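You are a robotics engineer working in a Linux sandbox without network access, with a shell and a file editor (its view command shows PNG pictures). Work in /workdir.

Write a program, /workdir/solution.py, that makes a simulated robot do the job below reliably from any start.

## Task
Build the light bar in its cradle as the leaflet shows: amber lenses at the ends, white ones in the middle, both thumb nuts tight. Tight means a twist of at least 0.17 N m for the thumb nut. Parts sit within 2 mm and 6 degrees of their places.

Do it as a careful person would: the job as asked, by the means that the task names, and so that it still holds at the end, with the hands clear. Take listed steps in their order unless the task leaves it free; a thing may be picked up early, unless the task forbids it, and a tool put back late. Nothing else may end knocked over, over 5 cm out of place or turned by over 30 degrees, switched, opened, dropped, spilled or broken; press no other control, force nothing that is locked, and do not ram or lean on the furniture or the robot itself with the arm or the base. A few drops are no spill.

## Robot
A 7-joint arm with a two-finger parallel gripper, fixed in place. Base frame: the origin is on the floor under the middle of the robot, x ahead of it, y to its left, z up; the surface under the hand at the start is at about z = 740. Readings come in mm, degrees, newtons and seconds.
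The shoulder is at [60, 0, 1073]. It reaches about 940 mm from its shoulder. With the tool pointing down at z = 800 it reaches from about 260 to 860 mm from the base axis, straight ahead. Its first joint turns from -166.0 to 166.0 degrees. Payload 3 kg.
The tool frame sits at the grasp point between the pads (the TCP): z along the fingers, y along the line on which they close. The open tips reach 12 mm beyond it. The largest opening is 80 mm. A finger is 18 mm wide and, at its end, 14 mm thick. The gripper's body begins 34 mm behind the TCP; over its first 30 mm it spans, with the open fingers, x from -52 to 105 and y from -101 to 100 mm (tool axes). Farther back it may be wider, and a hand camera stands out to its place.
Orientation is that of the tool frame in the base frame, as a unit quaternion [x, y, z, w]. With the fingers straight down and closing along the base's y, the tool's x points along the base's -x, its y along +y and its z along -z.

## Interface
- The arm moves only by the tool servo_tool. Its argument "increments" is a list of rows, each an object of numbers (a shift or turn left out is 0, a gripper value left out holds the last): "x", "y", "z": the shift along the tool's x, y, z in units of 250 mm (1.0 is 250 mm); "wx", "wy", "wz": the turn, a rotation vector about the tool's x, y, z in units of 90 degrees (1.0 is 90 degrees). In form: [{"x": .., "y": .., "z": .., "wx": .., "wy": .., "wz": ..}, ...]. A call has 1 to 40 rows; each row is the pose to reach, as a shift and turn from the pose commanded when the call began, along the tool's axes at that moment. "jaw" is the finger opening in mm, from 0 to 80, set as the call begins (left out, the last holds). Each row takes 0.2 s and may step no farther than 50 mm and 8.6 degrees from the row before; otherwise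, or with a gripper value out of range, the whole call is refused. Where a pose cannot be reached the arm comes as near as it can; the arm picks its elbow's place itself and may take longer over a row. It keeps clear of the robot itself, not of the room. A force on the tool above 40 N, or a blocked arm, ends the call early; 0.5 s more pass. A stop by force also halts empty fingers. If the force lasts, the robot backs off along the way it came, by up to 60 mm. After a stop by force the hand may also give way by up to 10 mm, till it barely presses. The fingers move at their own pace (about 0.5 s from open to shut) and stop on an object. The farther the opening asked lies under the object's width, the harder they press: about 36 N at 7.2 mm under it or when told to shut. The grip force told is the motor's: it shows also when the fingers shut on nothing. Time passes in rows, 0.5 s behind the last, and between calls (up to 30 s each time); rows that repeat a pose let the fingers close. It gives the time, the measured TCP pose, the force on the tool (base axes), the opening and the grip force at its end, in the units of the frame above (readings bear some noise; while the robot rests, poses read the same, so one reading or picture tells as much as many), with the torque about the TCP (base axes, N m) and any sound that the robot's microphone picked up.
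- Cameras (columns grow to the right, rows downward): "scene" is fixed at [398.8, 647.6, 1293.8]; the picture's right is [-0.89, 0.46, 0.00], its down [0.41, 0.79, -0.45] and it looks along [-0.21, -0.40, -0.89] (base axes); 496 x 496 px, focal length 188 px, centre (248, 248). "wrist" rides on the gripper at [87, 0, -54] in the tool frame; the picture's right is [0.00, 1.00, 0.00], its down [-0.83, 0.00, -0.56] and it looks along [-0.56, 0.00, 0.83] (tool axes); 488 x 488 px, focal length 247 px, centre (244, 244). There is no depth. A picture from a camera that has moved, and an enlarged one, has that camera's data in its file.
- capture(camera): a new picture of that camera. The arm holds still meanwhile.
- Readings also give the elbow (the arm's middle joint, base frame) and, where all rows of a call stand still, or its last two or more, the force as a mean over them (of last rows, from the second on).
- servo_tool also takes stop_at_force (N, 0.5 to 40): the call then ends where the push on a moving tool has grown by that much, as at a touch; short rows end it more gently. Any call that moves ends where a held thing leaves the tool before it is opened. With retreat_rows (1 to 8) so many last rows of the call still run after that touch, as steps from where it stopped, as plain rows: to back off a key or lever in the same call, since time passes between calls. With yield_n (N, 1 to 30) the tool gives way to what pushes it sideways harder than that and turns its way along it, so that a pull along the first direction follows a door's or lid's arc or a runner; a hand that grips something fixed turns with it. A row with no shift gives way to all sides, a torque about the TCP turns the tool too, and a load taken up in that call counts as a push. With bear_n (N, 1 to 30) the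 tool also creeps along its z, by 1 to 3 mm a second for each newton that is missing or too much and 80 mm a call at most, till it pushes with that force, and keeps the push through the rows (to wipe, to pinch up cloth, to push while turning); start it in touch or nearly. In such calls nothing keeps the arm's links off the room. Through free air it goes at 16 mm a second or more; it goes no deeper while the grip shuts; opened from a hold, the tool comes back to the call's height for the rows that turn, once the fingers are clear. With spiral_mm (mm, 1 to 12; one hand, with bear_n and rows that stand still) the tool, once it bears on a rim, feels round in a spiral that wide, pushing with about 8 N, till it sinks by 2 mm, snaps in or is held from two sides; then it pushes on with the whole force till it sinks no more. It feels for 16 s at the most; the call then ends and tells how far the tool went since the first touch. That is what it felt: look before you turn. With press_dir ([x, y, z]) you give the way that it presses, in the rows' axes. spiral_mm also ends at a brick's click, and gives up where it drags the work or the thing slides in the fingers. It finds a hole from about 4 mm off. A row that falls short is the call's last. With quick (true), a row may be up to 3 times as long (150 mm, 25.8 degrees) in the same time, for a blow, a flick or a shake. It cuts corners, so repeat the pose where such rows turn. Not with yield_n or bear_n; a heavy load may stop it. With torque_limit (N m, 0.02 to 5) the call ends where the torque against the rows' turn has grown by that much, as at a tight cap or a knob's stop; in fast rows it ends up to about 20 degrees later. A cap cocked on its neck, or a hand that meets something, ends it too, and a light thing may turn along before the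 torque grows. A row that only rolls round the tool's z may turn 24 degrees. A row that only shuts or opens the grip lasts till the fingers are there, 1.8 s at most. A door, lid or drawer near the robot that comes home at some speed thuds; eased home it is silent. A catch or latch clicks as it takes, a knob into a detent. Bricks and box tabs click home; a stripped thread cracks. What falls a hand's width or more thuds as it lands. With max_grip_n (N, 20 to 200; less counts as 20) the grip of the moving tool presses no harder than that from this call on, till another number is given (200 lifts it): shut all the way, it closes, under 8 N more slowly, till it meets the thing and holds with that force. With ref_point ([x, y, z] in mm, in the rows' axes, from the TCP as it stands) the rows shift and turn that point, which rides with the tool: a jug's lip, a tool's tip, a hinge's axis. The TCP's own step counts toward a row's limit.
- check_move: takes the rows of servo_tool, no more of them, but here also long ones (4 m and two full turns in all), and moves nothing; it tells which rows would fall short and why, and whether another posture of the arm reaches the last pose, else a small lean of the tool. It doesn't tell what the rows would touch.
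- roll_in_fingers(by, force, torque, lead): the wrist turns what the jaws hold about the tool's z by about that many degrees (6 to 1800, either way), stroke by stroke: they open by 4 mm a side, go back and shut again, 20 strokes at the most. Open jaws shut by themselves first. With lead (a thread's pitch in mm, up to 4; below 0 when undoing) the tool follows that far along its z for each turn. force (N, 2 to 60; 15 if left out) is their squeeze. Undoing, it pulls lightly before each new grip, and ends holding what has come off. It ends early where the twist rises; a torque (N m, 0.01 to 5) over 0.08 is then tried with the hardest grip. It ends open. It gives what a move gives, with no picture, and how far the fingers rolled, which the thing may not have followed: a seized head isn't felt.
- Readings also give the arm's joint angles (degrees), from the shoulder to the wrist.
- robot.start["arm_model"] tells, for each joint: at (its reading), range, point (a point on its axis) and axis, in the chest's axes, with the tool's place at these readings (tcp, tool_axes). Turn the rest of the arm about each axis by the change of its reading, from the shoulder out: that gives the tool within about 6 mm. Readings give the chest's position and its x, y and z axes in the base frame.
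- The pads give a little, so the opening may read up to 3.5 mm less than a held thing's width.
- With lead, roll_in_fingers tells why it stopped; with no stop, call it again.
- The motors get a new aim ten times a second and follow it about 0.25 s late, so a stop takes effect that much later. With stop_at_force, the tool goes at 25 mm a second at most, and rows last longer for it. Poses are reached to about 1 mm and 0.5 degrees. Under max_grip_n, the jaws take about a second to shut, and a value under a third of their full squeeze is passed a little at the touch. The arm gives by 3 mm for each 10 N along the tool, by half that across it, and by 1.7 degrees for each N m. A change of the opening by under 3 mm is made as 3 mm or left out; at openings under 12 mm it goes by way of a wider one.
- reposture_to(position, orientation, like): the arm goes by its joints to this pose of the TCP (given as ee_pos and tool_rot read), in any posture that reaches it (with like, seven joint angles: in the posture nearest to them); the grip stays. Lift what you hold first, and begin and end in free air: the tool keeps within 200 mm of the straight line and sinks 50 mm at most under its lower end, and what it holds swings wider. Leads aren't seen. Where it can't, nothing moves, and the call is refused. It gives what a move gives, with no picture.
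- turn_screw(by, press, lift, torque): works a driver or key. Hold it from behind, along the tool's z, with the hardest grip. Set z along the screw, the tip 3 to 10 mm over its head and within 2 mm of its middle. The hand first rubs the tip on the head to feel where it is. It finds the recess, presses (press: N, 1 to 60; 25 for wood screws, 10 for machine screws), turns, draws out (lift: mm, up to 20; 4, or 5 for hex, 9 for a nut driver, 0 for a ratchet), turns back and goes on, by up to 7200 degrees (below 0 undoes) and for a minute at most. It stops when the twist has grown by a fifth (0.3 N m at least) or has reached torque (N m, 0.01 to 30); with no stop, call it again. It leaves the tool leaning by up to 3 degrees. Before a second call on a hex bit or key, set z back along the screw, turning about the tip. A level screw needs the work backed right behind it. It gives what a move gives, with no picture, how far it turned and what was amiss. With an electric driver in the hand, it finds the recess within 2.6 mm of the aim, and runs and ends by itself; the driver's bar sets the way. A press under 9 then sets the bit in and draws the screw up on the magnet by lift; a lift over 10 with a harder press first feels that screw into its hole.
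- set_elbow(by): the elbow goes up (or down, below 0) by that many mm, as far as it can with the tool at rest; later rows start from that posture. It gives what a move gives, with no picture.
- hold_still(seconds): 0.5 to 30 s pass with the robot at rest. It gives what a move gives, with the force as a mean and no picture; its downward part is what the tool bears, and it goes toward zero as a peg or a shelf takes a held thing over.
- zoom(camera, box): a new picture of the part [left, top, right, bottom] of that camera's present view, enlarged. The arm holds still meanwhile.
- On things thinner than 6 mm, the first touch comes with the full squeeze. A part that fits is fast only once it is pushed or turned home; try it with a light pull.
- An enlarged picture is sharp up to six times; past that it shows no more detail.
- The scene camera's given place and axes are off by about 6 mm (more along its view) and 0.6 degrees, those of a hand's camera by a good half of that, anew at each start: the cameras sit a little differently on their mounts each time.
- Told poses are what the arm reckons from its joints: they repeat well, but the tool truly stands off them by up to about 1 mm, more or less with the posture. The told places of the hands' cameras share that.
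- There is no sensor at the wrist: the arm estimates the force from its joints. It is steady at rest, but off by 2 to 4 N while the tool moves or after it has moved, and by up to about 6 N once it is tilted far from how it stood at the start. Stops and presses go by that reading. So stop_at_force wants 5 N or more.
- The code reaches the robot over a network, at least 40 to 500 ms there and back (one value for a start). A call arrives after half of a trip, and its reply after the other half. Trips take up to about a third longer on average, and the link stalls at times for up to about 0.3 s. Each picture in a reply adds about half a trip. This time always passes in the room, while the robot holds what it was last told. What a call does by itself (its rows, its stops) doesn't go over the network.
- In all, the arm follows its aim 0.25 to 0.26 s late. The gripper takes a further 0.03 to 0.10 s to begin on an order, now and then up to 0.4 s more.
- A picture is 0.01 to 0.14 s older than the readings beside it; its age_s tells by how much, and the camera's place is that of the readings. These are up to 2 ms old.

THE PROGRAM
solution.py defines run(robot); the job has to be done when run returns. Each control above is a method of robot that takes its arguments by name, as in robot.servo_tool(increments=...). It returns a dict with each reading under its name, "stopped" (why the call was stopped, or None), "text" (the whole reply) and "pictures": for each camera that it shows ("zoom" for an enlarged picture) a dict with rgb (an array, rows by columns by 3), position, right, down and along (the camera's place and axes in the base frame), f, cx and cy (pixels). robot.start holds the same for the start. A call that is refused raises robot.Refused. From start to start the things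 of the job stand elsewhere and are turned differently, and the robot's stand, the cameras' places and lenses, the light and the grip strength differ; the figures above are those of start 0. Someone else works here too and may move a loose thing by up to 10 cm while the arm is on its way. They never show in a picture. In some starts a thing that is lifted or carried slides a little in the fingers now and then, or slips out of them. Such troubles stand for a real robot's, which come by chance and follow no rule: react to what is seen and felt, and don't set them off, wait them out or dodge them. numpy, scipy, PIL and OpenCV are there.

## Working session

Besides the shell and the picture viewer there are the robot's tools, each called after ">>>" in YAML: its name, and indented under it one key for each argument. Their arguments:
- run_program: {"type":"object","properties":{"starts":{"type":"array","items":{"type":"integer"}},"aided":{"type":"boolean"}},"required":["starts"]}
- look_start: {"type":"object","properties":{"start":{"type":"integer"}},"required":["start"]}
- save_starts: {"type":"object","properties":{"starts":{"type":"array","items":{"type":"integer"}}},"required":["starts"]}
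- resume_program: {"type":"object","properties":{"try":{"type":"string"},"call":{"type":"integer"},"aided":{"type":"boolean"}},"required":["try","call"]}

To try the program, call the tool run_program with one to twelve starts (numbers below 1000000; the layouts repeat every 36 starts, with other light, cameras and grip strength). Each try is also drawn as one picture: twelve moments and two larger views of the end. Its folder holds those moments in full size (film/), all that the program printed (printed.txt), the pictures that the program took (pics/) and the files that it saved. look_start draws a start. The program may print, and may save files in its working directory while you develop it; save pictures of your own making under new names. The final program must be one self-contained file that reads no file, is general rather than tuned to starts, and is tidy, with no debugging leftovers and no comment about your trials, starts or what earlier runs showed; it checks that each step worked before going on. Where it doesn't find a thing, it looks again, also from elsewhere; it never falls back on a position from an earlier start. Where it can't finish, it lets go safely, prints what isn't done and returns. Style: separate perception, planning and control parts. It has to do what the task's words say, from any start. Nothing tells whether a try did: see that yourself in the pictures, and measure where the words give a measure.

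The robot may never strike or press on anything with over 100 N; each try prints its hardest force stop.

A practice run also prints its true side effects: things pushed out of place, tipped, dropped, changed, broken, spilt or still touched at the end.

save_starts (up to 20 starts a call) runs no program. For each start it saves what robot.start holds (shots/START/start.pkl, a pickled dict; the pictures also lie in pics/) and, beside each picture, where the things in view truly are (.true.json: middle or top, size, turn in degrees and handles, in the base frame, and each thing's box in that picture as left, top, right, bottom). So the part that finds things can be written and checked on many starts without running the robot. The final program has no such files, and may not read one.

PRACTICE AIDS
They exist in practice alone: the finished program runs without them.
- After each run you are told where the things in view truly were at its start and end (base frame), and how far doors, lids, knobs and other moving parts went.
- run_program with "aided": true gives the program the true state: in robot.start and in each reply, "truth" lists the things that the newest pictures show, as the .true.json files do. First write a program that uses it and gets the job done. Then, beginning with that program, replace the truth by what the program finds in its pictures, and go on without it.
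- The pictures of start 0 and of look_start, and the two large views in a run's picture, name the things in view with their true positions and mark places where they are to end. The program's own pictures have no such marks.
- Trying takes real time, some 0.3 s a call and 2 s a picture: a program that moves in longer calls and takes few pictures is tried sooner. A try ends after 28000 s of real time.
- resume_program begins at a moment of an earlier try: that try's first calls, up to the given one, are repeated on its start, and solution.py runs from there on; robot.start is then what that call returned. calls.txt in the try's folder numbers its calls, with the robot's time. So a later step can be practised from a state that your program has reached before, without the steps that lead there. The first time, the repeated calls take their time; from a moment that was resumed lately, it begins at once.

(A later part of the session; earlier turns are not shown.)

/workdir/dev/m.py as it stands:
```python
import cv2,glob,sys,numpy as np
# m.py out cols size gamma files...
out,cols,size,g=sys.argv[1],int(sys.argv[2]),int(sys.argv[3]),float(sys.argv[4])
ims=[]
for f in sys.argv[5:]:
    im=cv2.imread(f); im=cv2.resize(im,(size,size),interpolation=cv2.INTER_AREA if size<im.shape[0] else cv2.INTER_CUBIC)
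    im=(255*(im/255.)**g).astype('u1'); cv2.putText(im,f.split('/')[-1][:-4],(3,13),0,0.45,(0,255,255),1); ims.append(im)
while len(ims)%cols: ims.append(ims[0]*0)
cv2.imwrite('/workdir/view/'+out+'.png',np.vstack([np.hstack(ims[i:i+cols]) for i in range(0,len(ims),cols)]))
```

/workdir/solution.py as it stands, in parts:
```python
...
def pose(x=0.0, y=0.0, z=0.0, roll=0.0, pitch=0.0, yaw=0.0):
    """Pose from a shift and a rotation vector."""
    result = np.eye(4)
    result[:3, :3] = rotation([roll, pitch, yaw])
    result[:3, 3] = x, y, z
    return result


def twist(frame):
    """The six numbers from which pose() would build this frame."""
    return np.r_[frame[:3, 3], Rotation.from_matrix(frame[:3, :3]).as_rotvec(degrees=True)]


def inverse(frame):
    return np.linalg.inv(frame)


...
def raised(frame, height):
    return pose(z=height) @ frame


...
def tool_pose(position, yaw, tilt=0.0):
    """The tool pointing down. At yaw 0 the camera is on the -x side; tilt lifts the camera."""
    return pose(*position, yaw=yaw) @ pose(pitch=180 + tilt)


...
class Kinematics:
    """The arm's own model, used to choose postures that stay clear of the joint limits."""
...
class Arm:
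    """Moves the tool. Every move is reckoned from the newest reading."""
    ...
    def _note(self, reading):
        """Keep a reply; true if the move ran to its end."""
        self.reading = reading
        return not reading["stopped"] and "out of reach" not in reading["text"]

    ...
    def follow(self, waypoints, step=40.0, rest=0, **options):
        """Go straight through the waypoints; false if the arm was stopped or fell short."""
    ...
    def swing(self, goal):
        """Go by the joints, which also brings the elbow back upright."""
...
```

```bash
cd /workdir; cat runs/012_start2/log.txt | cut -c1-200 | head -150
```

```text
cradle 0.8433733373873439 133
cradle 0.7375965791011482 184
cradle 0.8503538153253724 139
[-4.13  2.53 -6.04 -0.1  -0.01  0.04] [462.    49.76 740.06  -0.05  -0.01 -90.06] 
 [[-1.03  0.63 -1.51 -0.24 -0.03  0.09]
 [-0.01  0.    0.06 -0.26 -0.43 -0.  ]
 [ 0.36 -0.22 -0.13 -0.16  0.17 -0.25]
 [-0.04  0.13  0.22 -0.28  0.05 -0.36]
 [ 0.03  0.27  0.58  0.22 -0.05  0.05]
 [-0.58  0.16 -0.61  0.27 -0.01 -0.27]
 [ 0.32 -0.27  0.09  0.47  0.38  0.2 ]]
leaflet [683.19 -56.77 739.92  -0.02  -0.01 -94.29] 0.61
cradle [462.    49.76 740.06  -0.05  -0.01 -90.06] 1
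window cover [585.54  74.75 739.7   -0.07   0.07  85.41] 0.59
heat sink [331.69  55.72 740.07   0.09   0.09  93.38] 0.88
amber lens [ 615.73 -394.42  740.29   -0.04   -0.04   34.18] 0.78
end block [ 595.09 -225.35  740.22    0.07    0.03  174.49] 0.49
thumb nut [ 533.88 -203.22  739.98    0.01   -0.01   14.18] 0.8
thumb nut [ 602.28 -145.23  740.09    0.01   -0.03   14.18] 0.74
amber lens [ 394.03 -371.15  739.97   -0.     -0.     45.71] 0.84
white lens [ 309.03 -349.96  740.24   -0.      0.03   72.  ] 0.75
white lens [ 472.7  -337.07  740.52   -0.02   -0.     42.85] 0.8
end block [ 301.87 -239.59  740.      0.01   -0.01  121.71] 0.67
driver block [ 441.76 -224.68  740.32    0.     -0.      0.2 ] 0.89
LED module [ 529.13  354.03  740.02   -0.01    0.01 -134.14] 0.9
reflector [443.06 340.38 740.31   0.03  -0.01  14.35] 0.78
LED module [462.21 459.87 740.08  -0.02  -0.03 151.89] 0.95
reflector [628.09 472.33 740.05  -0.03  -0.02  37.2 ] 0.71
reflector [710.65 347.93 740.12  -0.02   0.    73.82] 0.66
LED module [ 345.17  264.94  740.17   -0.04   -0.01 -124.16] 0.92
LED module [361.21 467.6  739.9    0.03   0.02 110.55] 0.8
reflector [365.19 384.35 740.21  -0.01   0.    20.33] 0.7
== heat sink
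grasp 93.3825888114476 19.999999999999996 70
look [ 0.01 -0.66  0.45  0.01  0.06  0.05] 0.89780456838126 0.9219029225046853
    down 66.0 [332.5, 56.0, 756.3] F [1.5, -0.1, 1.7] T [-0.01, 0.07, 0.03] w 69.7 0.0 None []
err [-0.29 -0.16  0.13  0.06 -0.04 -0.51]
    shut 68.0 [332.2, 55.9, 756.4] F [0.5, 0.6, 6.4] T [-0.25, 0.32, -0.12] w 56.0 26.6 None []
merit [np.float64(6.7), np.float64(1.1)]
    up 69.8 [332.2, 55.3, 850.8] F [0.5, -0.8, -4.5] T [-0.02, 0.01, -0.12] w 56.0 26.9 None []
    hover 77.2 [462.1, 49.9, 819.4] F [-0.1, -0.9, -5.3] T [-0.11, -0.17, 0.02] w 56.0 26.9 None []
held [ 0.2  -0.42 -0.29 -0.23 -0.12  0.2 ] 0.8633299931694033 68
base [0. 0. 0. 0. 0. 0.] 0.0 0
err [-0.65 -0.38  0.17  0.25  0.23  0.41]
    near 79.5 [461.7, 48.9, 777.9] F [1.0, 0.1, -4.8] T [0.0, 0.06, 0.13] w 56.0 26.8 None []
    in 82.8 [462.0, 49.6, 762.6] F [1.1, -0.7, -3.9] T [0.25, -0.1, -0.18] w 56.0 26.2 stopped in row 11: the force on the tool changed by as much as was asked; the commanded pose now lies on the row'
err [ 0.24 -0.07 -0.24 -0.07 -0.02 -0.06]
seated [ 0.1  -0.09  0.28  0.09 -0.13  0.15] 0.8452259416879133 68
    open 85.4 [462.1, 49.6, 762.6] F [0.7, -0.2, 0.3] T [-0.05, -0.06, -0.02] w 64.1 0.0 None []
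left [ 0.02 -0.08  0.31 -0.2  -0.02  0.16] 0.9199693261512615 116
== driver block
grasp 0.19595411881166327 -7.016709298534876e-15 58
look [ 0.13 -0.28 -0.01 -0.01 -0.06  0.1 ] 0.8918578926320987 0.9417070468862792
    down 97.8 [441.6, -225.1, 758.1] F [0.2, 0.2, -1.1] T [-0.07, 0.2, 0.1] w 58.0 0.0 None []
err [ 0.3  -0.14  0.22  0.12 -0.34  0.07]
    shut 99.8 [441.6, -224.9, 758.1] F [0.3, 0.2, -0.7] T [-0.09, 0.21, 0.09] w 43.7 26.7 None []
merit [np.float64(9.0), np.float64(3.0)]
    up 101.6 [440.8, -224.2, 852.8] F [1.1, -0.5, -0.3] T [-0.07, -0.01, -0.07] w 43.7 27.0 None []
    hover 105.6 [463.5, 50.1, 839.6] F [0.5, -0.3, -0.2] T [-0.1, -0.03, 0.07] w 43.7 26.9 None []
held [ 0.64 -0.07  0.19 -0.05  0.16 -0.  ] 0.9052924844564942 55
base [-0.26  0.23 -0.01 -0.   -0.03  0.02] 0.9176553949832729 40
err [-0.77 -0.44 -0.49 -0.09  0.11  0.  ]
    near 107.9 [461.8, 49.7, 799.0] F [1.7, 0.6, 0.2] T [-0.12, 0.16, -0.05] w 43.7 26.8 None []
    in 110.6 [462.5, 50.4, 787.8] F [1.0, -0.6, 1.4] T [-0.02, 0.12, 0.05] w 43.7 26.6 stopped in row 9: the force on the tool changed by as much as was asked; the commanded pose now lies on the row's
err [-0.07  0.27 -0.3   0.24 -0.06 -0.08]
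seated [ 0.02  0.33  0.66 -0.17 -0.18  0.04] 0.8835023803713847 55
    open 113.1 [462.5, 50.4, 787.9] F [1.6, -0.4, 0.9] T [-0.05, 0.15, 0.05] w 51.8 0.0 None []
left [ 0.07  0.22  0.62 -0.   -0.03 -0.02] 0.953048592699056 55
== LED module
grasp 151.89271270622612 -7.016709298534876e-15 54
look [ 0.19 -0.05  0.44  0.02 -0.02  0.07] 0.8449035667559257 0.9215239727399505
    down 128.3 [461.5, 460.4, 752.5] F [-0.9, -0.7, 4.0] T [-0.2, -0.08, -0.05] w 54.9 0.3 None []
err [-0.69 -0.08 -0.58  0.19 -0.17 -0.16]
    shut 130.3 [461.6, 460.3, 752.4] F [-0.3, 0.1, 4.3] T [-0.1, -0.13, -0.09] w 39.5 27.3 None []
merit [np.float64(-3.1), np.float64(6.0)]
    up 132.1 [461.3, 459.3, 845.6] F [0.8, 0.0, -0.5] T [-0.04, 0.1, -0.2] w 39.5 27.3 None []
    hover 135.5 [462.8, 148.4, 833.2] F [-0.4, -1.4, -0.1] T [-0.07, -0.06, -0.04] w 39.5 27.4 None []
held [ 0.81 -0.14 -0.16 -0.09 -0.01  0.31] 0.8238580899886383 35
base [-0.37 -0.23  0.05  0.01  0.02 -0.01] 0.8218797100765748 38
err [ 0.16 -0.41 -0.1   0.04  0.24 -0.22]
    near 137.8 [462.1, 148.4, 792.9] F [-0.9, 0.4, 0.5] T [-0.06, -0.18, 0.1] w 39.5 27.0 None []
    in 140.7 [461.4, 148.5, 782.2] F [-0.5, 0.2, 0.4] T [-0.08, -0.15, 0.02] w 39.5 27.2 stopped in row 9: the force on the tool changed by as much as was asked; the commanded pose now lies on the row
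err [ 0.06  0.29 -0.4   0.04 -0.08 -0.22]
seated [ 0.14 -0.23  0.7  -0.06  0.05  0.25] 0.880698982874509 35
    open 143.2 [461.5, 148.5, 782.4] F [-0.4, 0.4, 0.5] T [-0.13, -0.12, 0.0] w 48.4 0.1 None []
left [ 0.02  0.    0.38 -0.01  0.06  0.19] 0.9051526102756865 46
== LED module
grasp 55.838956878996534 -7.016709298534876e-15 54
look [ 0.02  0.58  0.47  0.   -0.    0.09] 0.9181129112578494 0.9578510874829154
    down 155.1 [345.6, 264.4, 752.8] F [0.8, -0.3, 2.3] T [-0.11, 0.02, -0.03] w 54.3 0.4 None []
err [ 0.18 -0.08 -0.76 -0.21  0.15 -0.02]
    shut 156.5 [345.5, 264.3, 752.8] F [0.2, 0.3, -0.4] T [-0.15, 0.01, -0.09] w 39.5 26.8 stopped in row 2: the force on the tool passed its limit at 40 N (the readings are from after the stop); the 
merit [np.float64(6.1), np.float64(-2.9)]
    up 158.3 [345.3, 263.5, 845.7] F [0.9, -0.1, 0.2] T [-0.02, 0.12, -0.09] w 39.5 26.7 None []
    hover 161.2 [461.8, 94.8, 833.7] F [-0.2, -0.4, 0.1] T [0.07, -0.06, 0.05] w 39.5 26.9 None []
held [ 0.04 -0.25  0.58  0.03  0.13 -0.02] 0.7253409531261535 33
base [ 0.04 -0.1  -0.03  0.    0.   -0.01] 0.929888503192047 16
err [-1.21 -0.46 -1.06 -0.13 -0.29 -0.12]
    near 163.6 [462.2, 96.4, 794.0] F [0.2, 0.6, 0.2] T [0.04, -0.08, 0.1] w 39.5 27.5 None []
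    in 166.3 [461.5, 94.9, 782.3] F [0.5, -0.6, 1.4] T [0.09, 0.04, -0.02] w 39.5 27.1 stopped in row 9: the force on the tool changed by as much as was asked; the commanded pose now lies on the row's
err [ 0.29  0.24 -0.35  0.27  0.12 -0.04]
seated [ 0.43  0.01  0.61  0.01 -0.74 -0.03] 0.8611228015618384 15
    open 168.9 [461.5, 94.9, 782.3] F [1.1, -0.5, 1.1] T [0.05, 0.07, 0.01] w 48.4 0.0 None []
left [ 0.29  0.33  0.45 -0.11 -0.03 -0.17] 0.7781865760161832 31
== LED module
grasp 45.86031568023957 -7.016709298534876e-15 54
look [ 0.51  0.22  0.49 -0.    0.03  0.15] 0.8971583010919685 0.9433056922975825
    down 180.7 [528.5, 353.2, 752.5] F [0.3, -1.2, 5.0] T [-0.13, 0.05, 0.07] w 54.3 0.0 None []
err [ 0.53  0.09 -0.59 -0.07  0.47  0.21]
    shut 182.7 [528.6, 353.2, 752.8] F [0.4, -0.8, 4.5] T [-0.04, 0.14, 0.06] w 39.5 26.9 None []
merit [np.float64(-2.2), np.float64(6.3)]
    up 184.5 [528.5, 353.2, 845.4] F [0.3, 0.5, 0.4] T [-0.07, -0.08, -0.08] w 39.5 26.8 None []
    hover 189.7 [460.8, 5.7, 832.9] F [0.8, 0.2, -0.2] T [-0.09, 0.05, 0.01] w 39.5 27.1 None []
held [ 0.23  0.27  0.35 -0.05 -0.08  0.38] 0.8468054911958388 33
base [ 0.54  0.62  0.12 -0.01 -0.   -0.06] 0.9091016965187371 16
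err [-0.33  0.54 -0.2   0.28 -0.05  0.48]
    near 192.0 [463.1, 4.8, 793.6] F [0.1, -0.5, 0.2] T [-0.11, 0.02, 0.1] w 39.5 27.0 None []
    in 194.8 [462.2, 5.8, 782.9] F [1.2, 0.5, 2.0] T [-0.14, 0.11, 0.06] w 39.5 26.6 stopped in row 9: the force on the tool changed by as much as was asked; the commanded pose now lies on the row's l
err [ 0.67 -0.36 -0.49 -0.05 -0.05 -0.17]
seated [-0.91 -0.1   0.75  0.27 -0.21  0.02] 0.8308239021785095 15
    open 197.3 [462.2, 5.8, 782.9] F [1.4, 0.2, 1.1] T [-0.13, 0.06, 0.05] w 48.4 0.0 None []
left [-0.67 -0.21  0.81 -0.09  0.29  0.11] 0.7943154680421152 31
== LED module
grasp 110.55400691381612 -7.016709298534876e-15 54
look [-0.36 -0.16  0.62 -0.   -0.03 -0.02] 0.880661698651531 0.929135216856488
    down 211.2 [360.7, 466.8, 752.5] F [0.5, 0.3, 1.1] T [-0.13, 0.15, 0.04] w 54.3 0.1 None []
err [ 0.21  0.92 -0.58 -0.1  -0.35 -0.4 ]
    shut 212.4 [361.2, 466.6, 752.6] F [1.1, 1.2, 0.2] T [-0.23, 0.16, -0.06] w 39.5 26.9 stopped in row 1: the force on the tool passed its limit at 40 N (the readings are from after the stop); the c
merit [np.float64(6.1), np.float64(-3.1)]
    up 214.2 [361.4, 466.3, 846.4] F [0.4, 0.6, -0.3] T [-0.17, 0.11, -0.06] w 40.3 0.0 None []
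    hover 222.2 [463.3, -46.6, 834.3] F [0.2, -0.2, 1.3] T [0.09, -0.04, 0.14] w 40.3 0.1 None []
held [ 0.12  0.88 -0.37 -0.58  2.61 -0.2 ] 0.3587034598612106 37
base [-0.17 -0.26 -0.13 -0.01 -0.02 -0.03] 0.9078270059254012 31
err [-0.65  0.08  0.11 -0.02 -0.16  0.06]
    near 224.5 [461.6, -46.3, 793.6] F [0.5, -0.1, 1.1] T [0.04, 0.05, -0.1] w 40.3 0.1 None []
    in 227.4 [461.4, -44.9, 782.8] F [0.5, 0.3, 0.2] T [0.02, 0.1, -0.07] w 40.6 0.2 stopped in row 9: the force on the tool changed by as much as was asked; the commanded pose now lies on the row's l
err [ 0.74 -0.1  -0.16  0.14 -0.16 -0.03]
seated [-1.04 -1.02 -1.54 -0.74  3.98 -1.21] 0.3863703777569567 37
    open 229.9 [461.3, -45.0, 783.0] F [0.7, -0.2, 0.1] T [0.06, 0.07, -0.07] w 48.4 0.1 None []
left [-0.58 -1.23  1.08  0.71 -1.34 -0.25] 0.3192269015076134 45
== reflector
grasp 104.35175685874103 -7.016709298534876e-15 56
look [-0.24 -0.44  0.25 -0.01  0.03 -0.01] 0.7734855895824783 0.7883129367992175
    down 244.2 [442.9, 340.3, 753.0] F [1.3, 0.3, -0.2] T [-0.14, 0.14, -0.03] w 56.3 0.0 None []
err [-0.4  -0.06 -0.05  0.09 -0.07 -0.36]
    shut 246.2 [442.8, 340.2, 753.1] F [1.5, 0.1, 0.0] T [-0.13, 0.12, -0.03] w 41.4 26.8 None []
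merit [np.float64(-9.5), np.float64(8.8), np.float64(-9.8), np.float64(2.8)]
    up 247.9 [443.0, 340.5, 847.7] F [0.0, -0.7, -1.3] T [0.08, 0.02, -0.17] w 41.4 27.5 None []
    hover 250.7 [461.3, 147.4, 842.2] F [0.2, 0.3, -0.5] T [0.1, -0.03, 0.05] w 41.4 27.3 None []
held [ 0.07 -0.16  0.12  0.04 -0.01  0.03] 0.8376195544589089 46
```

```bash
cd /workdir && tail -n +151 runs/012_start2/log.txt | grep -v "^merit\|^grasp\|   up \| near \|  open " | sed 's/stopped in row/SIR/; s/the force on the tool changed by as much as was asked.*//; s/\(0\.[0-9][0-9]\)[0-9]\{8,\}/\1/g; s/None \[\]//; s/T \[[^]]*\]//' | cut -c1-420 | grep -v "^chest\|^elbow\|^joint\|^tool_rot\|^truth" | head -230
```

```text
base [-0.14  0.29  0.36 -0.02  0.02 -0.24] 0.89 46
err [0.08 0.7  0.36 0.14 0.15 0.1 ]
    in 255.4 [462.7, 148.4, 792.8] F [1.7, -0.6, 0.7]  w 41.4 26.4 SIR 6: 
err [-0.61 -0.71  0.07 -0.1  -0.1  -0.38]
seated [-0.46  0.6  -0.35 -0.12 -0.03  0.41] 0.81 44
left [-0.2   0.53  0.05  0.01 -0.01  0.47] 0.75 56
== reflector
look [-0.14 -0.07  0.58  0.01  0.01 -0.3 ] 0.81 0.86
    down 270.1 [628.1, 472.0, 752.5] F [1.2, -0.5, 0.7]  w 55.4 0.0 
err [ 0.21  0.05  0.52 -0.05 -0.1  -0.74]
    shut 272.0 [628.2, 472.1, 752.8] F [0.8, -0.4, 0.8]  w 41.4 27.4 
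    hover 277.8 [462.3, 95.1, 842.4] F [0.9, 0.6, 0.0]  w 41.4 26.9 
held [ 0.1   0.5  -0.07  0.09 -0.07 -0.12] 0.82 46
base [ 0.12 -0.07  0.31 -0.    0.02 -0.07] 0.81 34
err [ 0.04 -0.35 -0.62  0.27  0.13 -0.16]
    in 282.8 [462.7, 94.6, 792.4] F [-0.2, -1.0, 1.6]  w 41.4 27.1 SIR 8: 
err [ 0.14 -0.75  0.08 -0.05 -0.04  0.41]
seated [ 0.31  0.43 -0.08 -0.15  0.07 -0.35] 0.90 40
left [ 0.33  0.46  0.1   0.04  0.07 -0.27] 0.84 52
== reflector
look [ 0.18 -0.56  0.43  0.02  0.03  0.06] 0.86 0.86
    down 296.3 [364.9, 383.5, 753.0] F [0.6, 0.7, 0.3]  w 55.4 0.0 
err [0.13 0.75 0.04 0.   0.   0.19]
    shut 298.2 [365.0, 383.6, 753.2] F [0.6, 1.0, 0.0]  w 41.4 27.2 
    hover 308.0 [462.4, 5.1, 841.3] F [0.2, 0.3, 0.3]  w 41.4 27.0 
held [ 0.18  0.54  0.42 -0.04  0.01  0.14] 0.84 46
base [ 0.15 -0.48  0.33  0.01 -0.01 -0.05] 0.82 33
err [0.5  0.26 0.08 0.22 0.17 0.38]
    in 312.7 [461.5, 5.4, 792.6] F [1.0, 0.6, -0.1]  w 41.4 26.9 SIR 6: 
err [-0.2  -0.35 -0.02 -0.11 -0.16 -0.26]
seated [ 0.61 -0.33 -0.1   0.16 -0.2   0.24] 0.83 40
left [ 0.5  -0.52  0.01 -0.06  0.    0.28] 0.82 52
== reflector
look [ 0.01 -0.01  0.58  0.02 -0.03  0.26] 0.82 0.85
    down 328.7 [710.9, 348.3, 752.3] F [1.2, 0.3, 1.3]  w 55.4 0.0 
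err [-0.41 -0.12  0.79 -0.07  0.09 -0.07]
    shut 330.6 [710.8, 348.2, 752.3] F [0.8, -0.2, 0.6]  w 41.4 27.2 
    hover 339.4 [460.9, -47.2, 841.0] F [1.0, 0.6, -0.3]  w 41.4 26.5 
held [ 0.3  -0.36  0.03  0.18  0.02  0.02] 0.84 48
base [-0.64  0.6   0.06 -0.01 -0.03  0.01] 0.35 38
err [ 0.44 -0.04  0.1  -0.03 -0.07  0.31]
    in 344.4 [461.5, -45.6, 788.6] F [1.0, -0.7, 0.1]  w 41.4 27.1 SIR 7: 
err [ 0.24 -0.14  3.2  -0.27  0.34 -0.18]
seated [-0.18 -0.11 -3.1   0.27  0.28  0.2 ] 0.77 38
left [-0.47 -0.16 -3.02  0.27  0.08  0.09] 0.85 47
== amber lens
look [ 0.13 -0.27  0.39 -0.1   0.02 -0.07] 0.74 0.79
    down 359.7 [393.9, -371.2, 755.7] F [1.3, 0.7, 1.2]  w 56.3 0.1 
err [ 0.33 -0.26 -0.14  0.4   0.08 -0.05]
    shut 361.7 [393.9, -371.2, 755.4] F [1.1, 0.8, 1.3]  w 41.2 27.1 
    hover 369.2 [464.2, 147.1, 858.7] F [2.0, 0.0, 0.2]  w 41.2 27.4 
held [ 0.26  0.16 -0.03  0.26 -0.19  0.13] 0.70 52
base [ 0.21 -0.25 -0.05  0.    0.01  0.02] 0.80 60
err [-0.37 -0.26 -0.01  0.3   0.02  0.04]
    in 374.0 [462.2, 147.0, 809.0] F [0.1, -0.5, 0.6]  w 41.2 27.1 SIR 8: 
err [ 0.33  0.04 -1.71  0.3   0.02  0.04]
seated [ 0.41 -0.01  1.68  0.32 -0.16 -0.17] 0.74 52
left [ 0.4   0.11 -0.05 -0.01 -0.04 -0.1 ] 0.85 64
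== white lens
look [-0.2  -0.3  -0.25 -0.03  0.01  0.1 ] 0.85 0.85
    down 387.7 [472.9, -337.2, 755.7] F [1.2, 1.1, -0.9]  w 56.3 0.0 
err [-0.25  0.06 -0.23  0.02  0.26 -0.01]
    shut 389.7 [472.4, -336.7, 755.8] F [1.1, 0.8, -0.9]  w 41.2 27.2 
    hover 395.8 [463.0, 94.6, 857.1] F [1.9, -1.2, -0.9]  w 41.2 27.0 
held [-0.49 -0.37 -0.14 -0.05 -0.01 -0.08] 0.73 52
base [ 0.06 -0.02  0.13  0.    0.03 -0.  ] 0.80 56
err [ 0.4  -0.31 -0.16 -0.    0.15 -0.22]
    in 400.6 [462.3, 94.7, 809.3] F [0.0, -0.5, 1.7]  w 41.2 27.0 SIR 8: 
err [-0.59  0.1  -1.46 -0.01  0.16  0.34]
seated [-0.73 -0.02  1.34 -0.04 -0.16 -0.24] 0.74 52
left [-0.68 -0.02 -0.23  0.03 -0.02 -0.22] 0.84 60
== white lens
look [-0.27 -0.3   0.04 -0.06  0.01 -0.2 ] 0.85 0.87
    down 415.9 [308.8, -350.4, 755.3] F [1.8, 0.7, 0.3]  w 56.3 0.1 
err [ 0.39 -0.22  0.18  0.13  0.1   0.21]
    shut 417.8 [309.1, -350.0, 755.3] F [1.1, 0.2, 0.2]  w 41.2 27.2 
    hover 423.9 [462.0, 4.9, 857.9] F [1.5, 0.1, 0.9]  w 41.2 26.1 
held [ 0.67  0.12  0.16 -0.02  0.07  0.06] 0.75 52
base [-0.01  0.23  0.24 -0.01 -0.01 -0.04] 0.86 56
err [-0.06  0.51 -0.15 -0.13 -0.07 -0.14]
    in 428.9 [460.9, 5.3, 809.4] F [1.5, -0.7, 1.7]  w 41.2 26.8 SIR 8: 
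err [ 0.14 -0.7  -1.74 -0.13 -0.07  0.35]
seated [-0.09 -0.51  1.56  0.24 -0.06 -0.28] 0.69 52
left [-0.59 -0.8  -0.53  0.18 -0.1  -0.83] 0.80 64
== amber lens
look [ 0.05 -0.27 -0.1  -0.01 -0.   -0.12] 0.74 0.80
    down 445.2 [615.3, -394.4, 754.5] F [1.9, 0.6, -0.9]  w 56.3 0.0 
err [ 0.4   0.53  0.89  0.07 -0.22  0.23]
    shut 447.2 [615.2, -394.4, 754.7] F [1.0, 0.3, -0.7]  w 41.2 27.1 
    hover 454.0 [461.4, -44.8, 856.7] F [2.0, -0.7, 0.7]  w 41.2 27.0 
held [0.76 0.83 0.4  0.31 0.33 0.07] 0.77 52
base [-0.26  0.23 -2.39 -0.01  0.04 -0.02] 0.76 53
err [-0.61 -0.01 -0.12 -0.22 -0.2   0.12]
    in 458.8 [461.7, -44.9, 806.0] F [1.4, -0.7, 1.0]  w 41.2 26.9 SIR 8: 
err [-0.62 -0.02 -2.12  0.27  0.12  0.12]
seated [ 0.8  -0.04  1.91 -0.22  0.13 -0.18] 0.74 52
left [1.53 0.34 1.65 0.39 0.88 0.51] 0.28 60
== end block
look [-0.76 -0.15  0.44 -0.    0.03  0.3 ] 0.59 0.65
    down 472.9 [302.1, -240.7, 766.4] F [1.3, -0.6, -0.4]  w 62.2 0.1 
err [-0.31 -0.54  0.04  0.06  0.1  -0.1 ]
    shut 474.9 [302.0, -240.9, 766.2] F [1.5, -0.7, -0.5]  w 47.6 27.3 
    hover 482.2 [462.8, 188.0, 868.5] F [1.0, -0.7, -0.6]  w 47.6 26.9 
held [ 0.92  0.71  0.49  0.01 -0.23 -0.03] 0.74 34
base [-0.17 -0.19  0.   -0.04  0.01 -0.03] 0.71 20
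err [-0.51 -0.03  0.13 -0.44  0.06 -0.37]
    in 492.1 [462.1, 187.8, 796.2] F [1.0, -0.3, 1.1]  w 47.6 27.0 SIR 7: 
err [ 0.39 -0.03 -0.87  0.29 -0.02  0.11]
seated [ 0.5   0.14  0.81  0.3   0.19 -0.09] 0.56 25
left [ 0.52 -0.05  0.5  -0.07  0.1  -0.07] 0.75 25
== end block
look [-0.41 -0.01  0.08  0.01  0.12  0.81] 0.56 0.67
    down 506.9 [595.9, -225.6, 767.1] F [1.6, -0.2, -0.4]  w 61.6 0.0 
err [-0.42 -0.18 -0.8   0.13  0.34  0.34]
    shut 508.9 [595.8, -225.6, 766.8] F [1.2, -0.1, -0.6]  w 47.6 27.1 
    hover 514.6 [461.7, -87.2, 870.4] F [2.0, -1.1, 0.2]  w 47.6 26.7 
held [-0.07  0.16  0.52 -0.    0.34 -0.21] 0.73 34
base [ 0.08 -0.02 -0.01  0.    0.   -0.02] 0.77 22
err [-0.83 -0.21  0.16 -0.21 -0.13 -0.05]
    in 524.6 [462.0, -87.5, 796.8] F [0.4, -0.2, 1.6]  w 47.6 27.0 SIR 7: 
err [ 0.28  0.08 -0.74  0.11 -0.46 -0.05]
seated [ 0.47 -0.3   0.94 -0.04 -0.6   0.2 ] 0.56 25
left [ 0.38 -0.15  0.81 -0.04  0.02  0.06] 0.68 25
== window cover
look [ 0.23  0.1   0.84 -0.   -0.06  0.01] 0.69 0.86
    down 542.1 [585.6, 74.9, 772.0] F [0.5, -1.2, 1.0]  w 69.7 0.0 
err [ 0.16 -0.15 -0.44 -0.09  0.08  0.06]
    shut 544.1 [585.4, 74.8, 772.2] F [-0.6, -0.9, 1.9]  w 56.0 27.1 
    hover 553.0 [461.8, 51.1, 862.3] F [1.8, 1.0, -1.7]  w 56.0 27.6 
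held [ 0.27  0.14  0.25 -0.14 -0.01  0.01] 0.77 32
base [ 0.  0.  0. -0.  0.  0.] 0.0 0
err [-0.96  0.06  0.07 -0.44 -0.05  0.08]
    in 559.0 [461.7, 50.9, 818.5] F [-0.1, -0.6, -0.2]  w 56.0 26.9 SIR 15: 
err [  3.42  -0.3  -15.5    0.27  -0.3    0.38]
seated [ 2.42 -0.66 15.95 -0.39 -5.86 -0.46] 0.87 32
left [-1.24 -1.38  1.81  0.36  2.04 -1.53] 0.48 77
== thumb nut
look [ 0.36  0.07  0.33 -0.   -0.06  0.  ] 0.76 0.79
    down 574.9 [534.5, -203.0, 752.5] F [1.0, 0.5, 3.8]  w 38.1 0.1 
err [-0.3  -0.01 -0.99  0.    0.    0.05]
    shut 576.9 [534.8, -202.9, 752.6] F [2.6, 1.1, 3.9]  w 22.4 27.1 
    hover 582.9 [461.8, 187.5, 857.6] F [1.5, -0.2, -0.8]  w 22.4 27.5 
held [ 0.17  0.11  0.34  0.23 -0.02 -0.  ] 0.89 39
base [-0.04  0.12  0.02 -0.   -0.   -0.05] 0.89 10
err [-0.14  0.58 -0.28  0.37 -0.04 -0.21]
    in 587.4 [462.4, 187.9, 826.5] F [1.3, 0.1, 0.3]  w 22.4 27.1 SIR 7: 
err [-0.14  0.01 -6.58 -0.12 -0.36 -0.04]
seated [0.36 0.13 6.44 0.15 0.06 0.04] 0.86 39
time_s: 647.6
ee_pos: [462.2, 187.4, 824.2]
force: [1.5, 1.1, 0.1]
mean force: [1.38, 1.14, 0.11]
torque: [-0.08, 0.09, 0.07]
gripper_width: 35.6
finger_force: 0.1
stops so far: 2, the hardest at 40 N
fingers rolled: 1070.0
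strokes: 7
time_s: 718.0
ee_pos: [461.8, 186.5, 821.1]
force: [0.7, -0.1, -0.2]
mean force: [1.03, -0.3, -0.02]
torque: [0.02, -0.02, -0.08]
gripper_width: 35.6
finger_force: 0.0
stops so far: 2, the hardest at 40 N
fingers rolled: 1120.0
strokes: 7
time_s: 765.8
ee_pos: [461.4, 186.9, 821.0]
force: [2.2, 1.4, -0.3]
mean force: [2.05, 1.39, -0.38]
torque: [-0.04, 0.09, -0.12]
gripper_width: 37.5
finger_force: 0.1
stops so far: 2, the hardest at 40 N
fingers rolled: 421.0
strokes: 5
stopped: the twist at the wrist rose to the torque asked for
left [ 0.29 -0.54  0.79  0.11  0.29  0.  ] 0.75 53
== thumb nut
look [-0.02  0.34  0.3  -0.01 -0.    0.  ] 0.76 0.80
    down 780.6 [602.7, -144.8, 752.7] F [0.4, -0.1, 2.0]  w 38.4 0.0 
err [-0.52 -0.03 -1.11  0.26 -0.2  -0.18]
    shut 782.6 [602.7, -144.0, 752.4] F [0.6, 1.9, 3.1]  w 22.4 26.9 
    hover 789.2 [463.5, -87.8, 856.0] F [2.1, 0.4, 0.3]  w 22.4 26.8 
held [ 0.12  0.59  0.12  0.03 -0.41  0.  ] 0.87 39
base [ 0.45 -0.17  0.44  0.01 -0.02 -0.07] 0.82 10
err [-0.49 -0.41  0.87 -0.06 -0.37 -0.08]
    in 793.6 [461.7, -87.3, 826.7] F [0.8, -0.1, 0.3]  w 22.4 26.6 SIR 7: 
err [ 0.81  0.07 -6.23 -0.47  0.03 -0.08]
seated [-0.37  0.02  6.23  0.14 -0.31  0.08] 0.82 39
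time_s: 860.5
ee_pos: [461.7, -86.5, 824.1]
force: [1.0, -0.1, -0.1]
mean force: [1.03, -0.16, -0.07]
torque: [-0.03, 0.1, -0.12]
gripper_width: 35.6
finger_force: 0.1
stops so far: 2, the hardest at 40 N
fingers rolled: 1110.0
strokes: 7
time_s: 930.5
ee_pos: [460.9, -87.5, 822.3]
force: [0.8, -0.2, -1.1]
mean force: [0.62, -0.03, -0.84]
torque: [-0.01, 0.07, -0.04]
gripper_width: 35.3
finger_force: 0.1
stops so far: 2, the hardest at 40 N
fingers rolled: 1120.0
strokes: 7
time_s: 1001.4
ee_pos: [461.8, -87.4, 822.6]
force: [1.7, 0.2, 0.2]
mean force: [1.75, 0.2, 0.23]
torque: [-0.08, -0.03, -0.01]
gripper_width: 37.0
finger_force: 0.0
stops so far: 2, the hardest at 40 N
fingers rolled: 786.0
strokes: 7
stopped: the twist at the wrist rose to the torque asked for
left [-0.34 -0.48  0.77  0.08 -0.17  0.  ] 0.69 53
```

```bash
cd /workdir && python3 - <<'EOF'
import os,glob
fs=sorted(glob.glob('runs/012_start2/pics/*.png'))
t0=os.path.getmtime(fs[0])
calls=[l.split() for l in open('runs/012_start2/calls.txt')]
pc=[c for c in calls if c[3] in('zoom','capture')]
for f,c in list(zip(fs[2:],pc))[::4]: print(f[-14:],c[0],c[1],round(os.path.getmtime(f)-t0))
print(calls[-45:])
EOF
```

```text
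/004_wrist.png 3 6.4 0
s/009_zoom.png 8 11.4 0
s/015_zoom.png 13 16.2 0
s/024_zoom.png 20 26.4 0
s/033_zoom.png 27 38.2 0
s/054_zoom.png 43 87.4 0
s/074_zoom.png 58 115.1 0
s/092_zoom.png 73 145.2 0
s/110_zoom.png 88 170.9 0
s/128_zoom.png 103 199.3 0
s/147_zoom.png 119 231.9 0
s/164_zoom.png 134 259.7 0
s/181_zoom.png 149 287.1 0
s/198_zoom.png 165 317.1 0
s/216_zoom.png 181 349.1 0
s/232_zoom.png 196 378.3 0
s/249_zoom.png 211 405.2 0
s/265_zoom.png 226 433.4 0
s/281_zoom.png 241 463.2 0
s/298_zoom.png 257 496.4 0
s/316_zoom.png 273 529.2 0
s/333_zoom.png 289 563.7 0
s/349_zoom.png 303 648.1 0
s/362_zoom.png 314 777.1 0
s/376_zoom.png 326 931.0 0
[['287', '561.5', 's', 'servo_tool'], ['288', '563.3', 's', 'servo_tool'], ['289', '563.7', 's', 'zoom'], ['290', '565.4', 's', 'servo_tool'], ['291', '569.2', 's', 'reposture_to'], ['292', '570.9', 's', 'servo_tool'], ['293', '571.4', 's', 'zoom'], ['294', '574.9', 's', 'servo_tool'], ['295', '576.9', 's', 'servo_tool'], ['296', '579.0', 's', 'servo_tool'], ['297', '582.9', 's', 'servo_tool'], ['298', '583.4', 's', 'zoom'], ['299', '585.1', 's', 'servo_tool'], ['300', '587.4', 's', 'servo_tool'], ['301', '587.9', 's', 'zoom'], ['302', '647.6', 's', 'roll_in_fingers'], ['303', '648.1', 's', 'zoom'], ['304', '718.0', 's', 'roll_in_fingers'], ['305', '718.4', 's', 'zoom'], ['306', '765.8', 's', 'roll_in_fingers'], ['307', '766.2', 's', 'zoom'], ['308', '768.2', 's', 'servo_tool'], ['309', '769.8', 's', 'servo_tool'], ['310', '770.3', 's', 'zoom'], ['311', '771.9', 's', 'servo_tool'], ['312', '775.0', 's', 'reposture_to'], ['313', '776.6', 's', 'servo_tool'], ['314', '777.1', 's', 'zoom'], ['315', '780.6', 's', 'servo_tool'], ['316', '782.6', 's', 'servo_tool'], ['317', '784.7', 's', 'servo_tool'], ['318', '789.2', 's', 'servo_tool'],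 ['319', '789.6', 's', 'zoom'], ['320', '791.3', 's', 'servo_tool'], ['321', '793.6', 's', 'servo_tool'], ['322', '794.1', 's', 'zoom'], ['323', '860.5', 's', 'roll_in_fingers'], ['324', '860.9', 's', 'zoom'], ['325', '930.5', 's', 'roll_in_fingers'], ['326', '931.0', 's', 'zoom'], ['327', '1001.4', 's', 'roll_in_fingers'], ['328', '1001.8', 's', 'zoom'], ['329', '1003.8', 's', 'servo_tool'], ['330', '1005.4', 's', 'servo_tool'], ['331', '1005.9', 's', 'zoom']]
```

View /workdir/runs/012_start2/film.png

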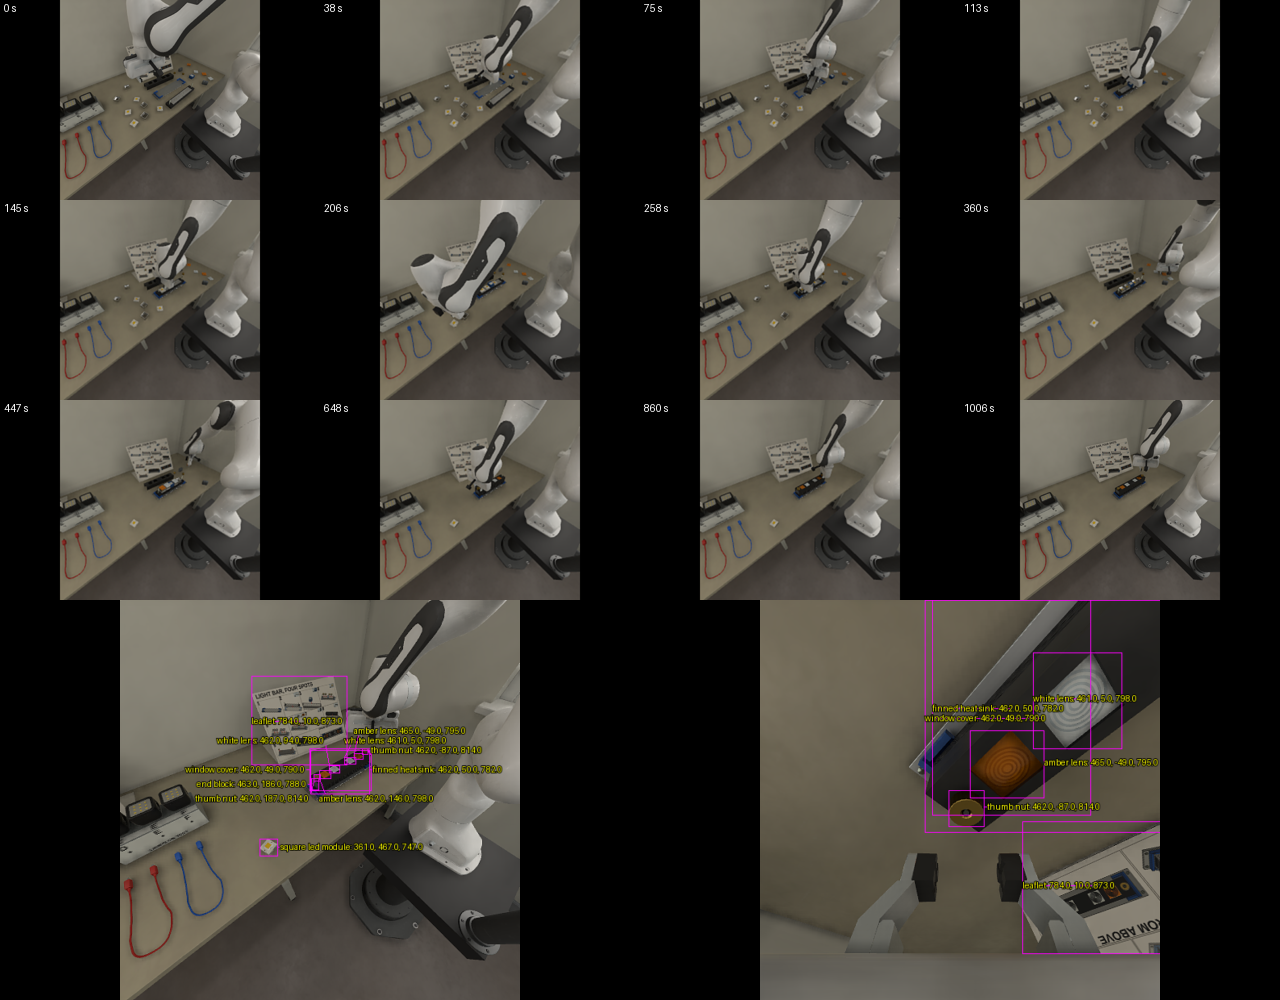

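```bash
cd /workdir && ls runs/012_start2/pics/*.png | sed 's/.*\///; s/_zoom.png//' | tr '\n' ' '; grep -m3 -o "stopped in row.*" runs/012_start2/log.txt;  grep -m1 -o "stopped in row.*passed its.*" runs/012_start2/log.txt; grep -i "sound\|click\|thud" runs/012_start2/log.txt | head; ls -la --time-style=full-iso runs/012_start2; P=runs/012_start2/pics; python3 dev/m.py a 5 400 0.7 $(ls $P/*.png | tail -20)
```

```text
000_scene.png 000_wrist.png 004_wrist.png 005 006 008_wrist.png 009 011 013_wrist.png 014 015 018_wrist.png 019 020 024 026 028 030 033 039 047 051 054 059 067 070 074 079 085 089 092 097 103 107 110 115 121 125 128 133 140 143 147 151 157 160 164 168 174 177 181 185 192 195 198 203 209 213 216 220 226 229 232 237 242 246 249 253 259 262 265 269 275 278 281 285 291 295 298 303 308 313 316 320 327 330 333 337 343 346 349 352 355 358 362 367 370 373 376 379 382 stopped in row 11: the force on the tool changed by as much as was asked; the commanded pose now lies on the row's line, as far along as the tool got []
stopped in row 9: the force on the tool changed by as much as was asked; the commanded pose now lies on the row's line, as far along as the tool got []
stopped in row 9: the force on the tool changed by as much as was asked; the commanded pose now lies on the row's line, as far along as the tool got []
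stopped in row 2: the force on the tool passed its limit at 40 N (the readings are from after the stop); the commanded pose is now the measured one []
total 1000
drwxr-xr-x  4 agent agent   4096 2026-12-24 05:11:35.366559009 +0000 .
drwxr-xr-x 15 agent agent   4096 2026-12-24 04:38:41.054464624 +0000 ..
-rw-r--r--  1 agent agent    516 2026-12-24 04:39:37.990300885 +0000 cal.pkl
-rw-r--r--  1 agent agent   6956 1970-01-01 00:00:00.000000000 +0000 calls.txt
drwxr-xr-x  2 agent agent   4096 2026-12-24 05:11:35.330559007 +0000 film
-rw-r--r--  1 agent agent 900941 1970-01-01 00:00:00.000000000 +0000 film.png
-rw-r--r--  1 agent agent  32421 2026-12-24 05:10:41.682556442 +0000 log.txt
drwxr-xr-x  2 agent agent  12288 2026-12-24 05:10:41.654813708 +0000 pics
-rw-r--r--  1 agent agent      0 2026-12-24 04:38:41.387193040 +0000 printed.txt
-rw-r--r--  1 agent agent  46266 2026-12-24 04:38:41.060160783 +0000 solution.py
```

View /workdir/view/a.png

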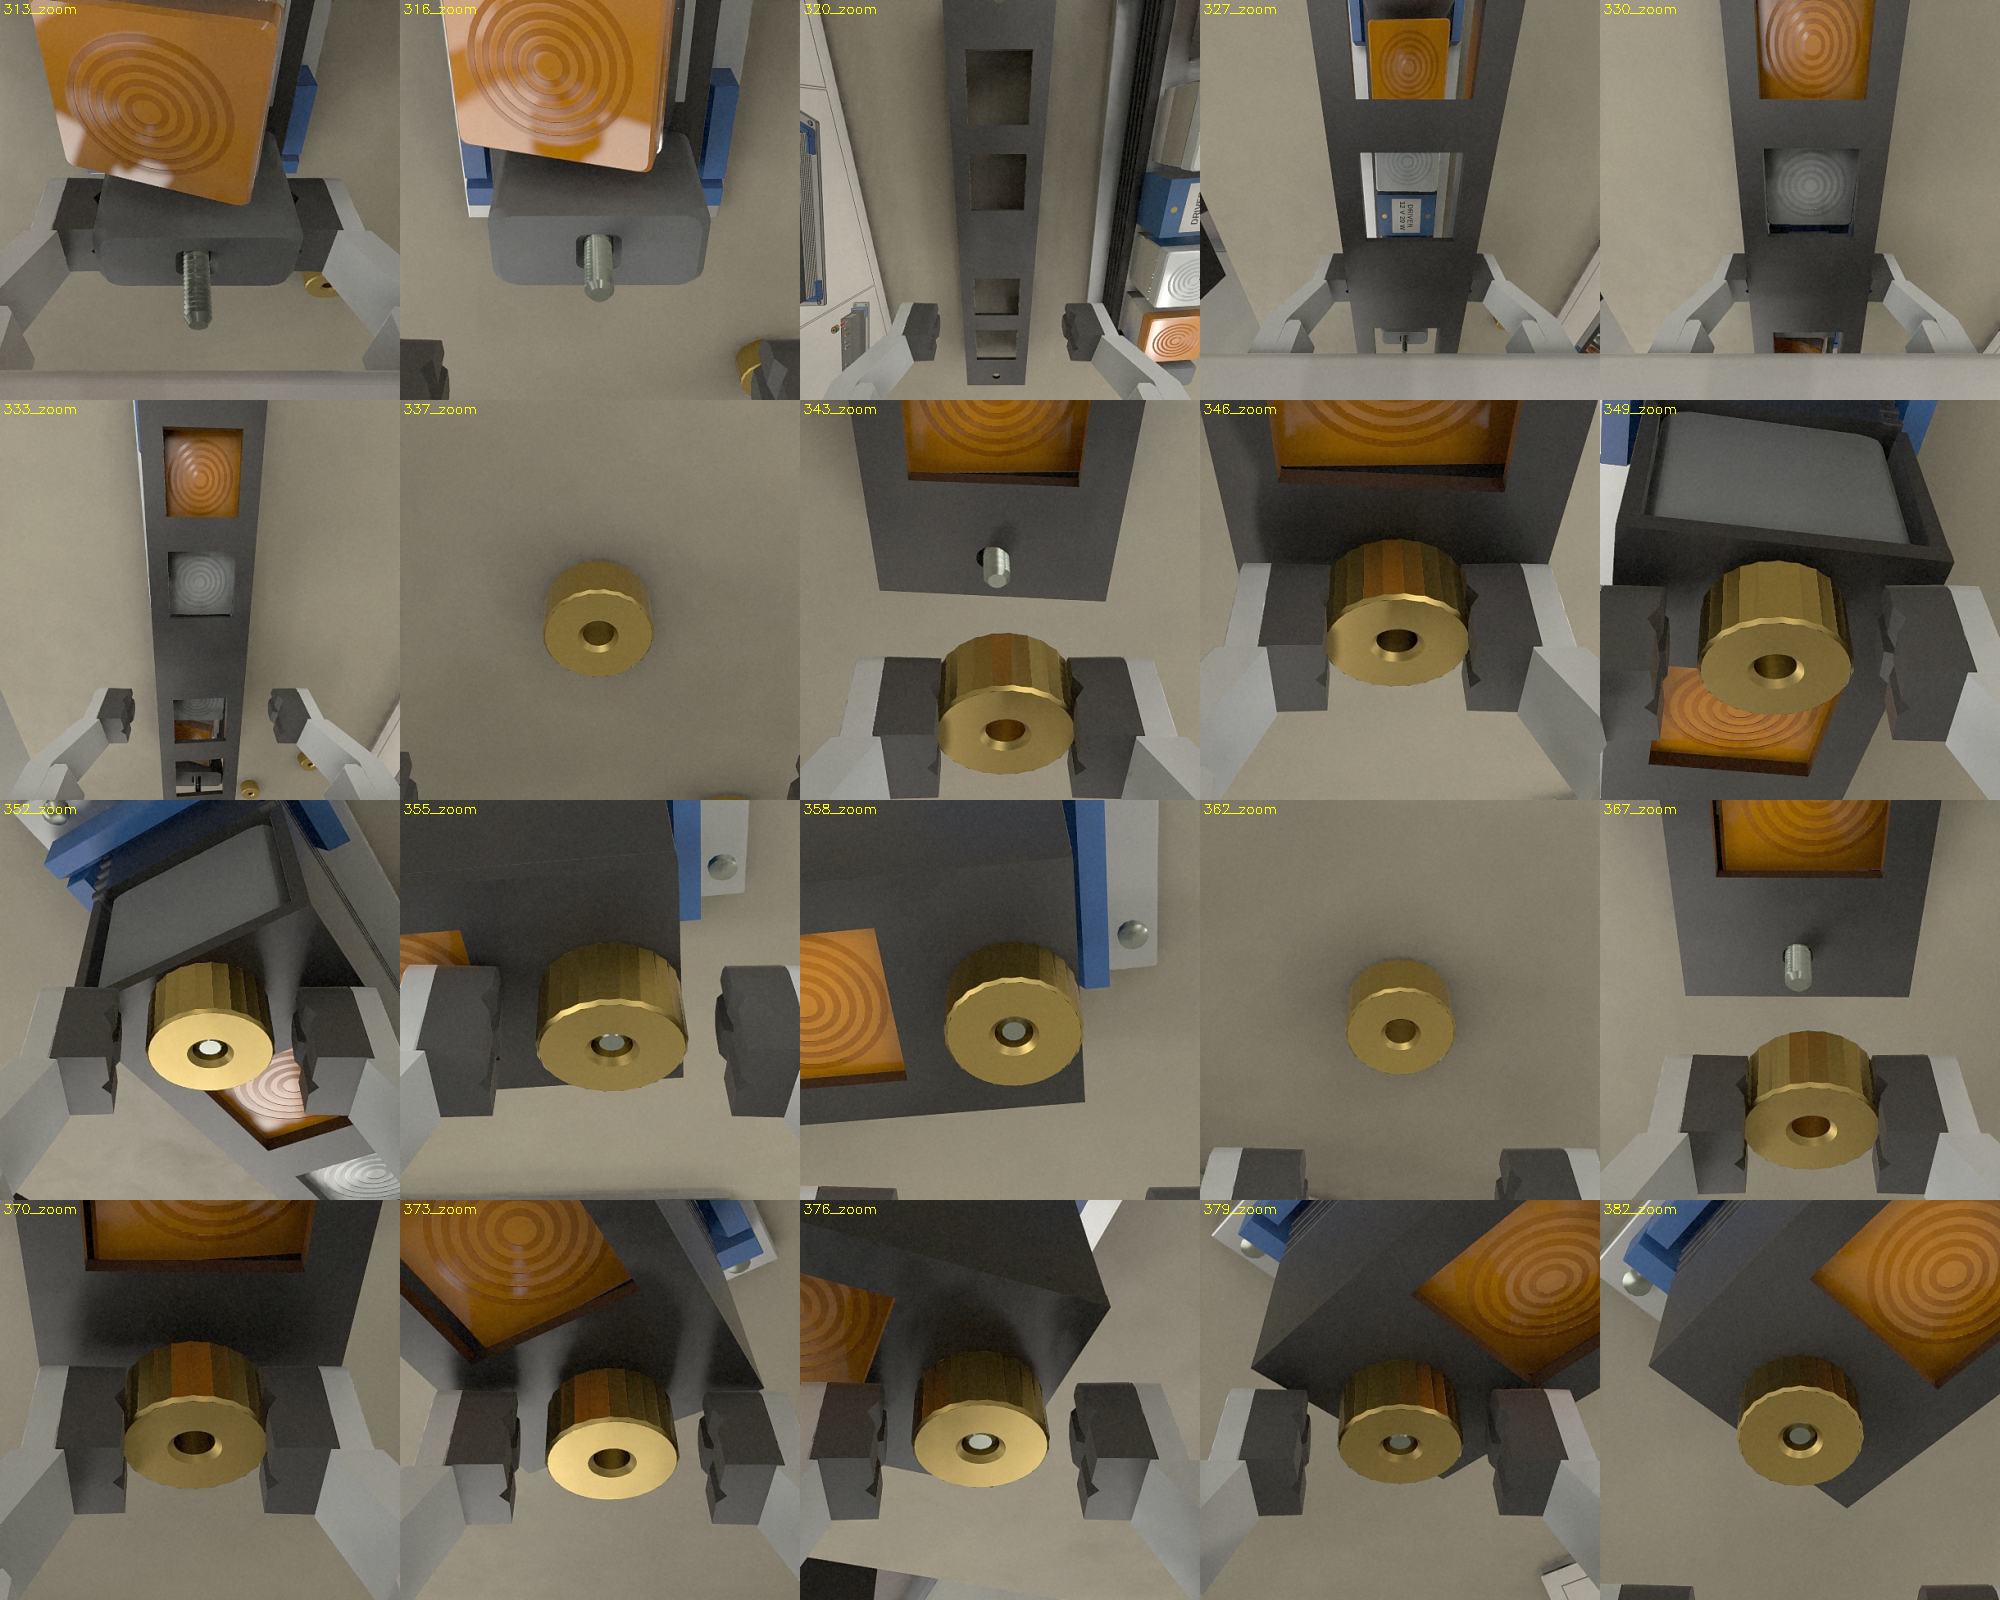

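```bash
cd /workdir
cat > dev/e6.py <<'EOF'

np.set_printoptions(precision=2,suppress=True,linewidth=170)
LOG=open('log.txt','w')
def note(*a): print(*a,file=LOG,flush=True)
def run(robot):
    K=Kinematics(robot.start); a=Arm(robot,K)
    g=tool_pose([462,50,900],90); a.swing(g)
    def err(tag,g): note(tag,twist(inverse(g)@a.tool),a.reading['force'],a.reading['torque'],a.reading['time_s'])
    err('swing',g)
    for i in range(6): a.follow([g]); err('fix',g)
    for i in range(2): a._note(robot.servo_tool(increments=[{'z':0.}])); err('zero',g)
    for d in (0.3,0.3,0.3,1,1,1,1,3,3,3,3,10,10,10,10,-10,-10,-10,10,10):
        g=raised(g,-d); a._note(robot.servo_tool(increments=[{'z':d/250}])); err(f'open {d}',g)
    for j in range(3):
        g=raised(g,30 if j%2==0 else -30); a.follow([g]); err('move',g)
        for i in range(3): a.follow([g]); err('fix',g)
    for d in (.2,.2,.2,.2,.2,-.2,-.2,-.2,-.2,-.2):
        g=g@pose(yaw=d); a._note(robot.servo_tool(increments=[{'wz':d/90}])); err(f'yaw {d}',g)
    for d in (.4,.4,.4,.4,-.4,-.4,-.4,-.4):
        g=g@pose(y=d); a._note(robot.servo_tool(increments=[{'y':d/250}])); err(f'y {d}',g)
    note(list(a.reading))
EOF
cat src/*.py dev/e6.py > solution.py
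```

```text
(no output)
```

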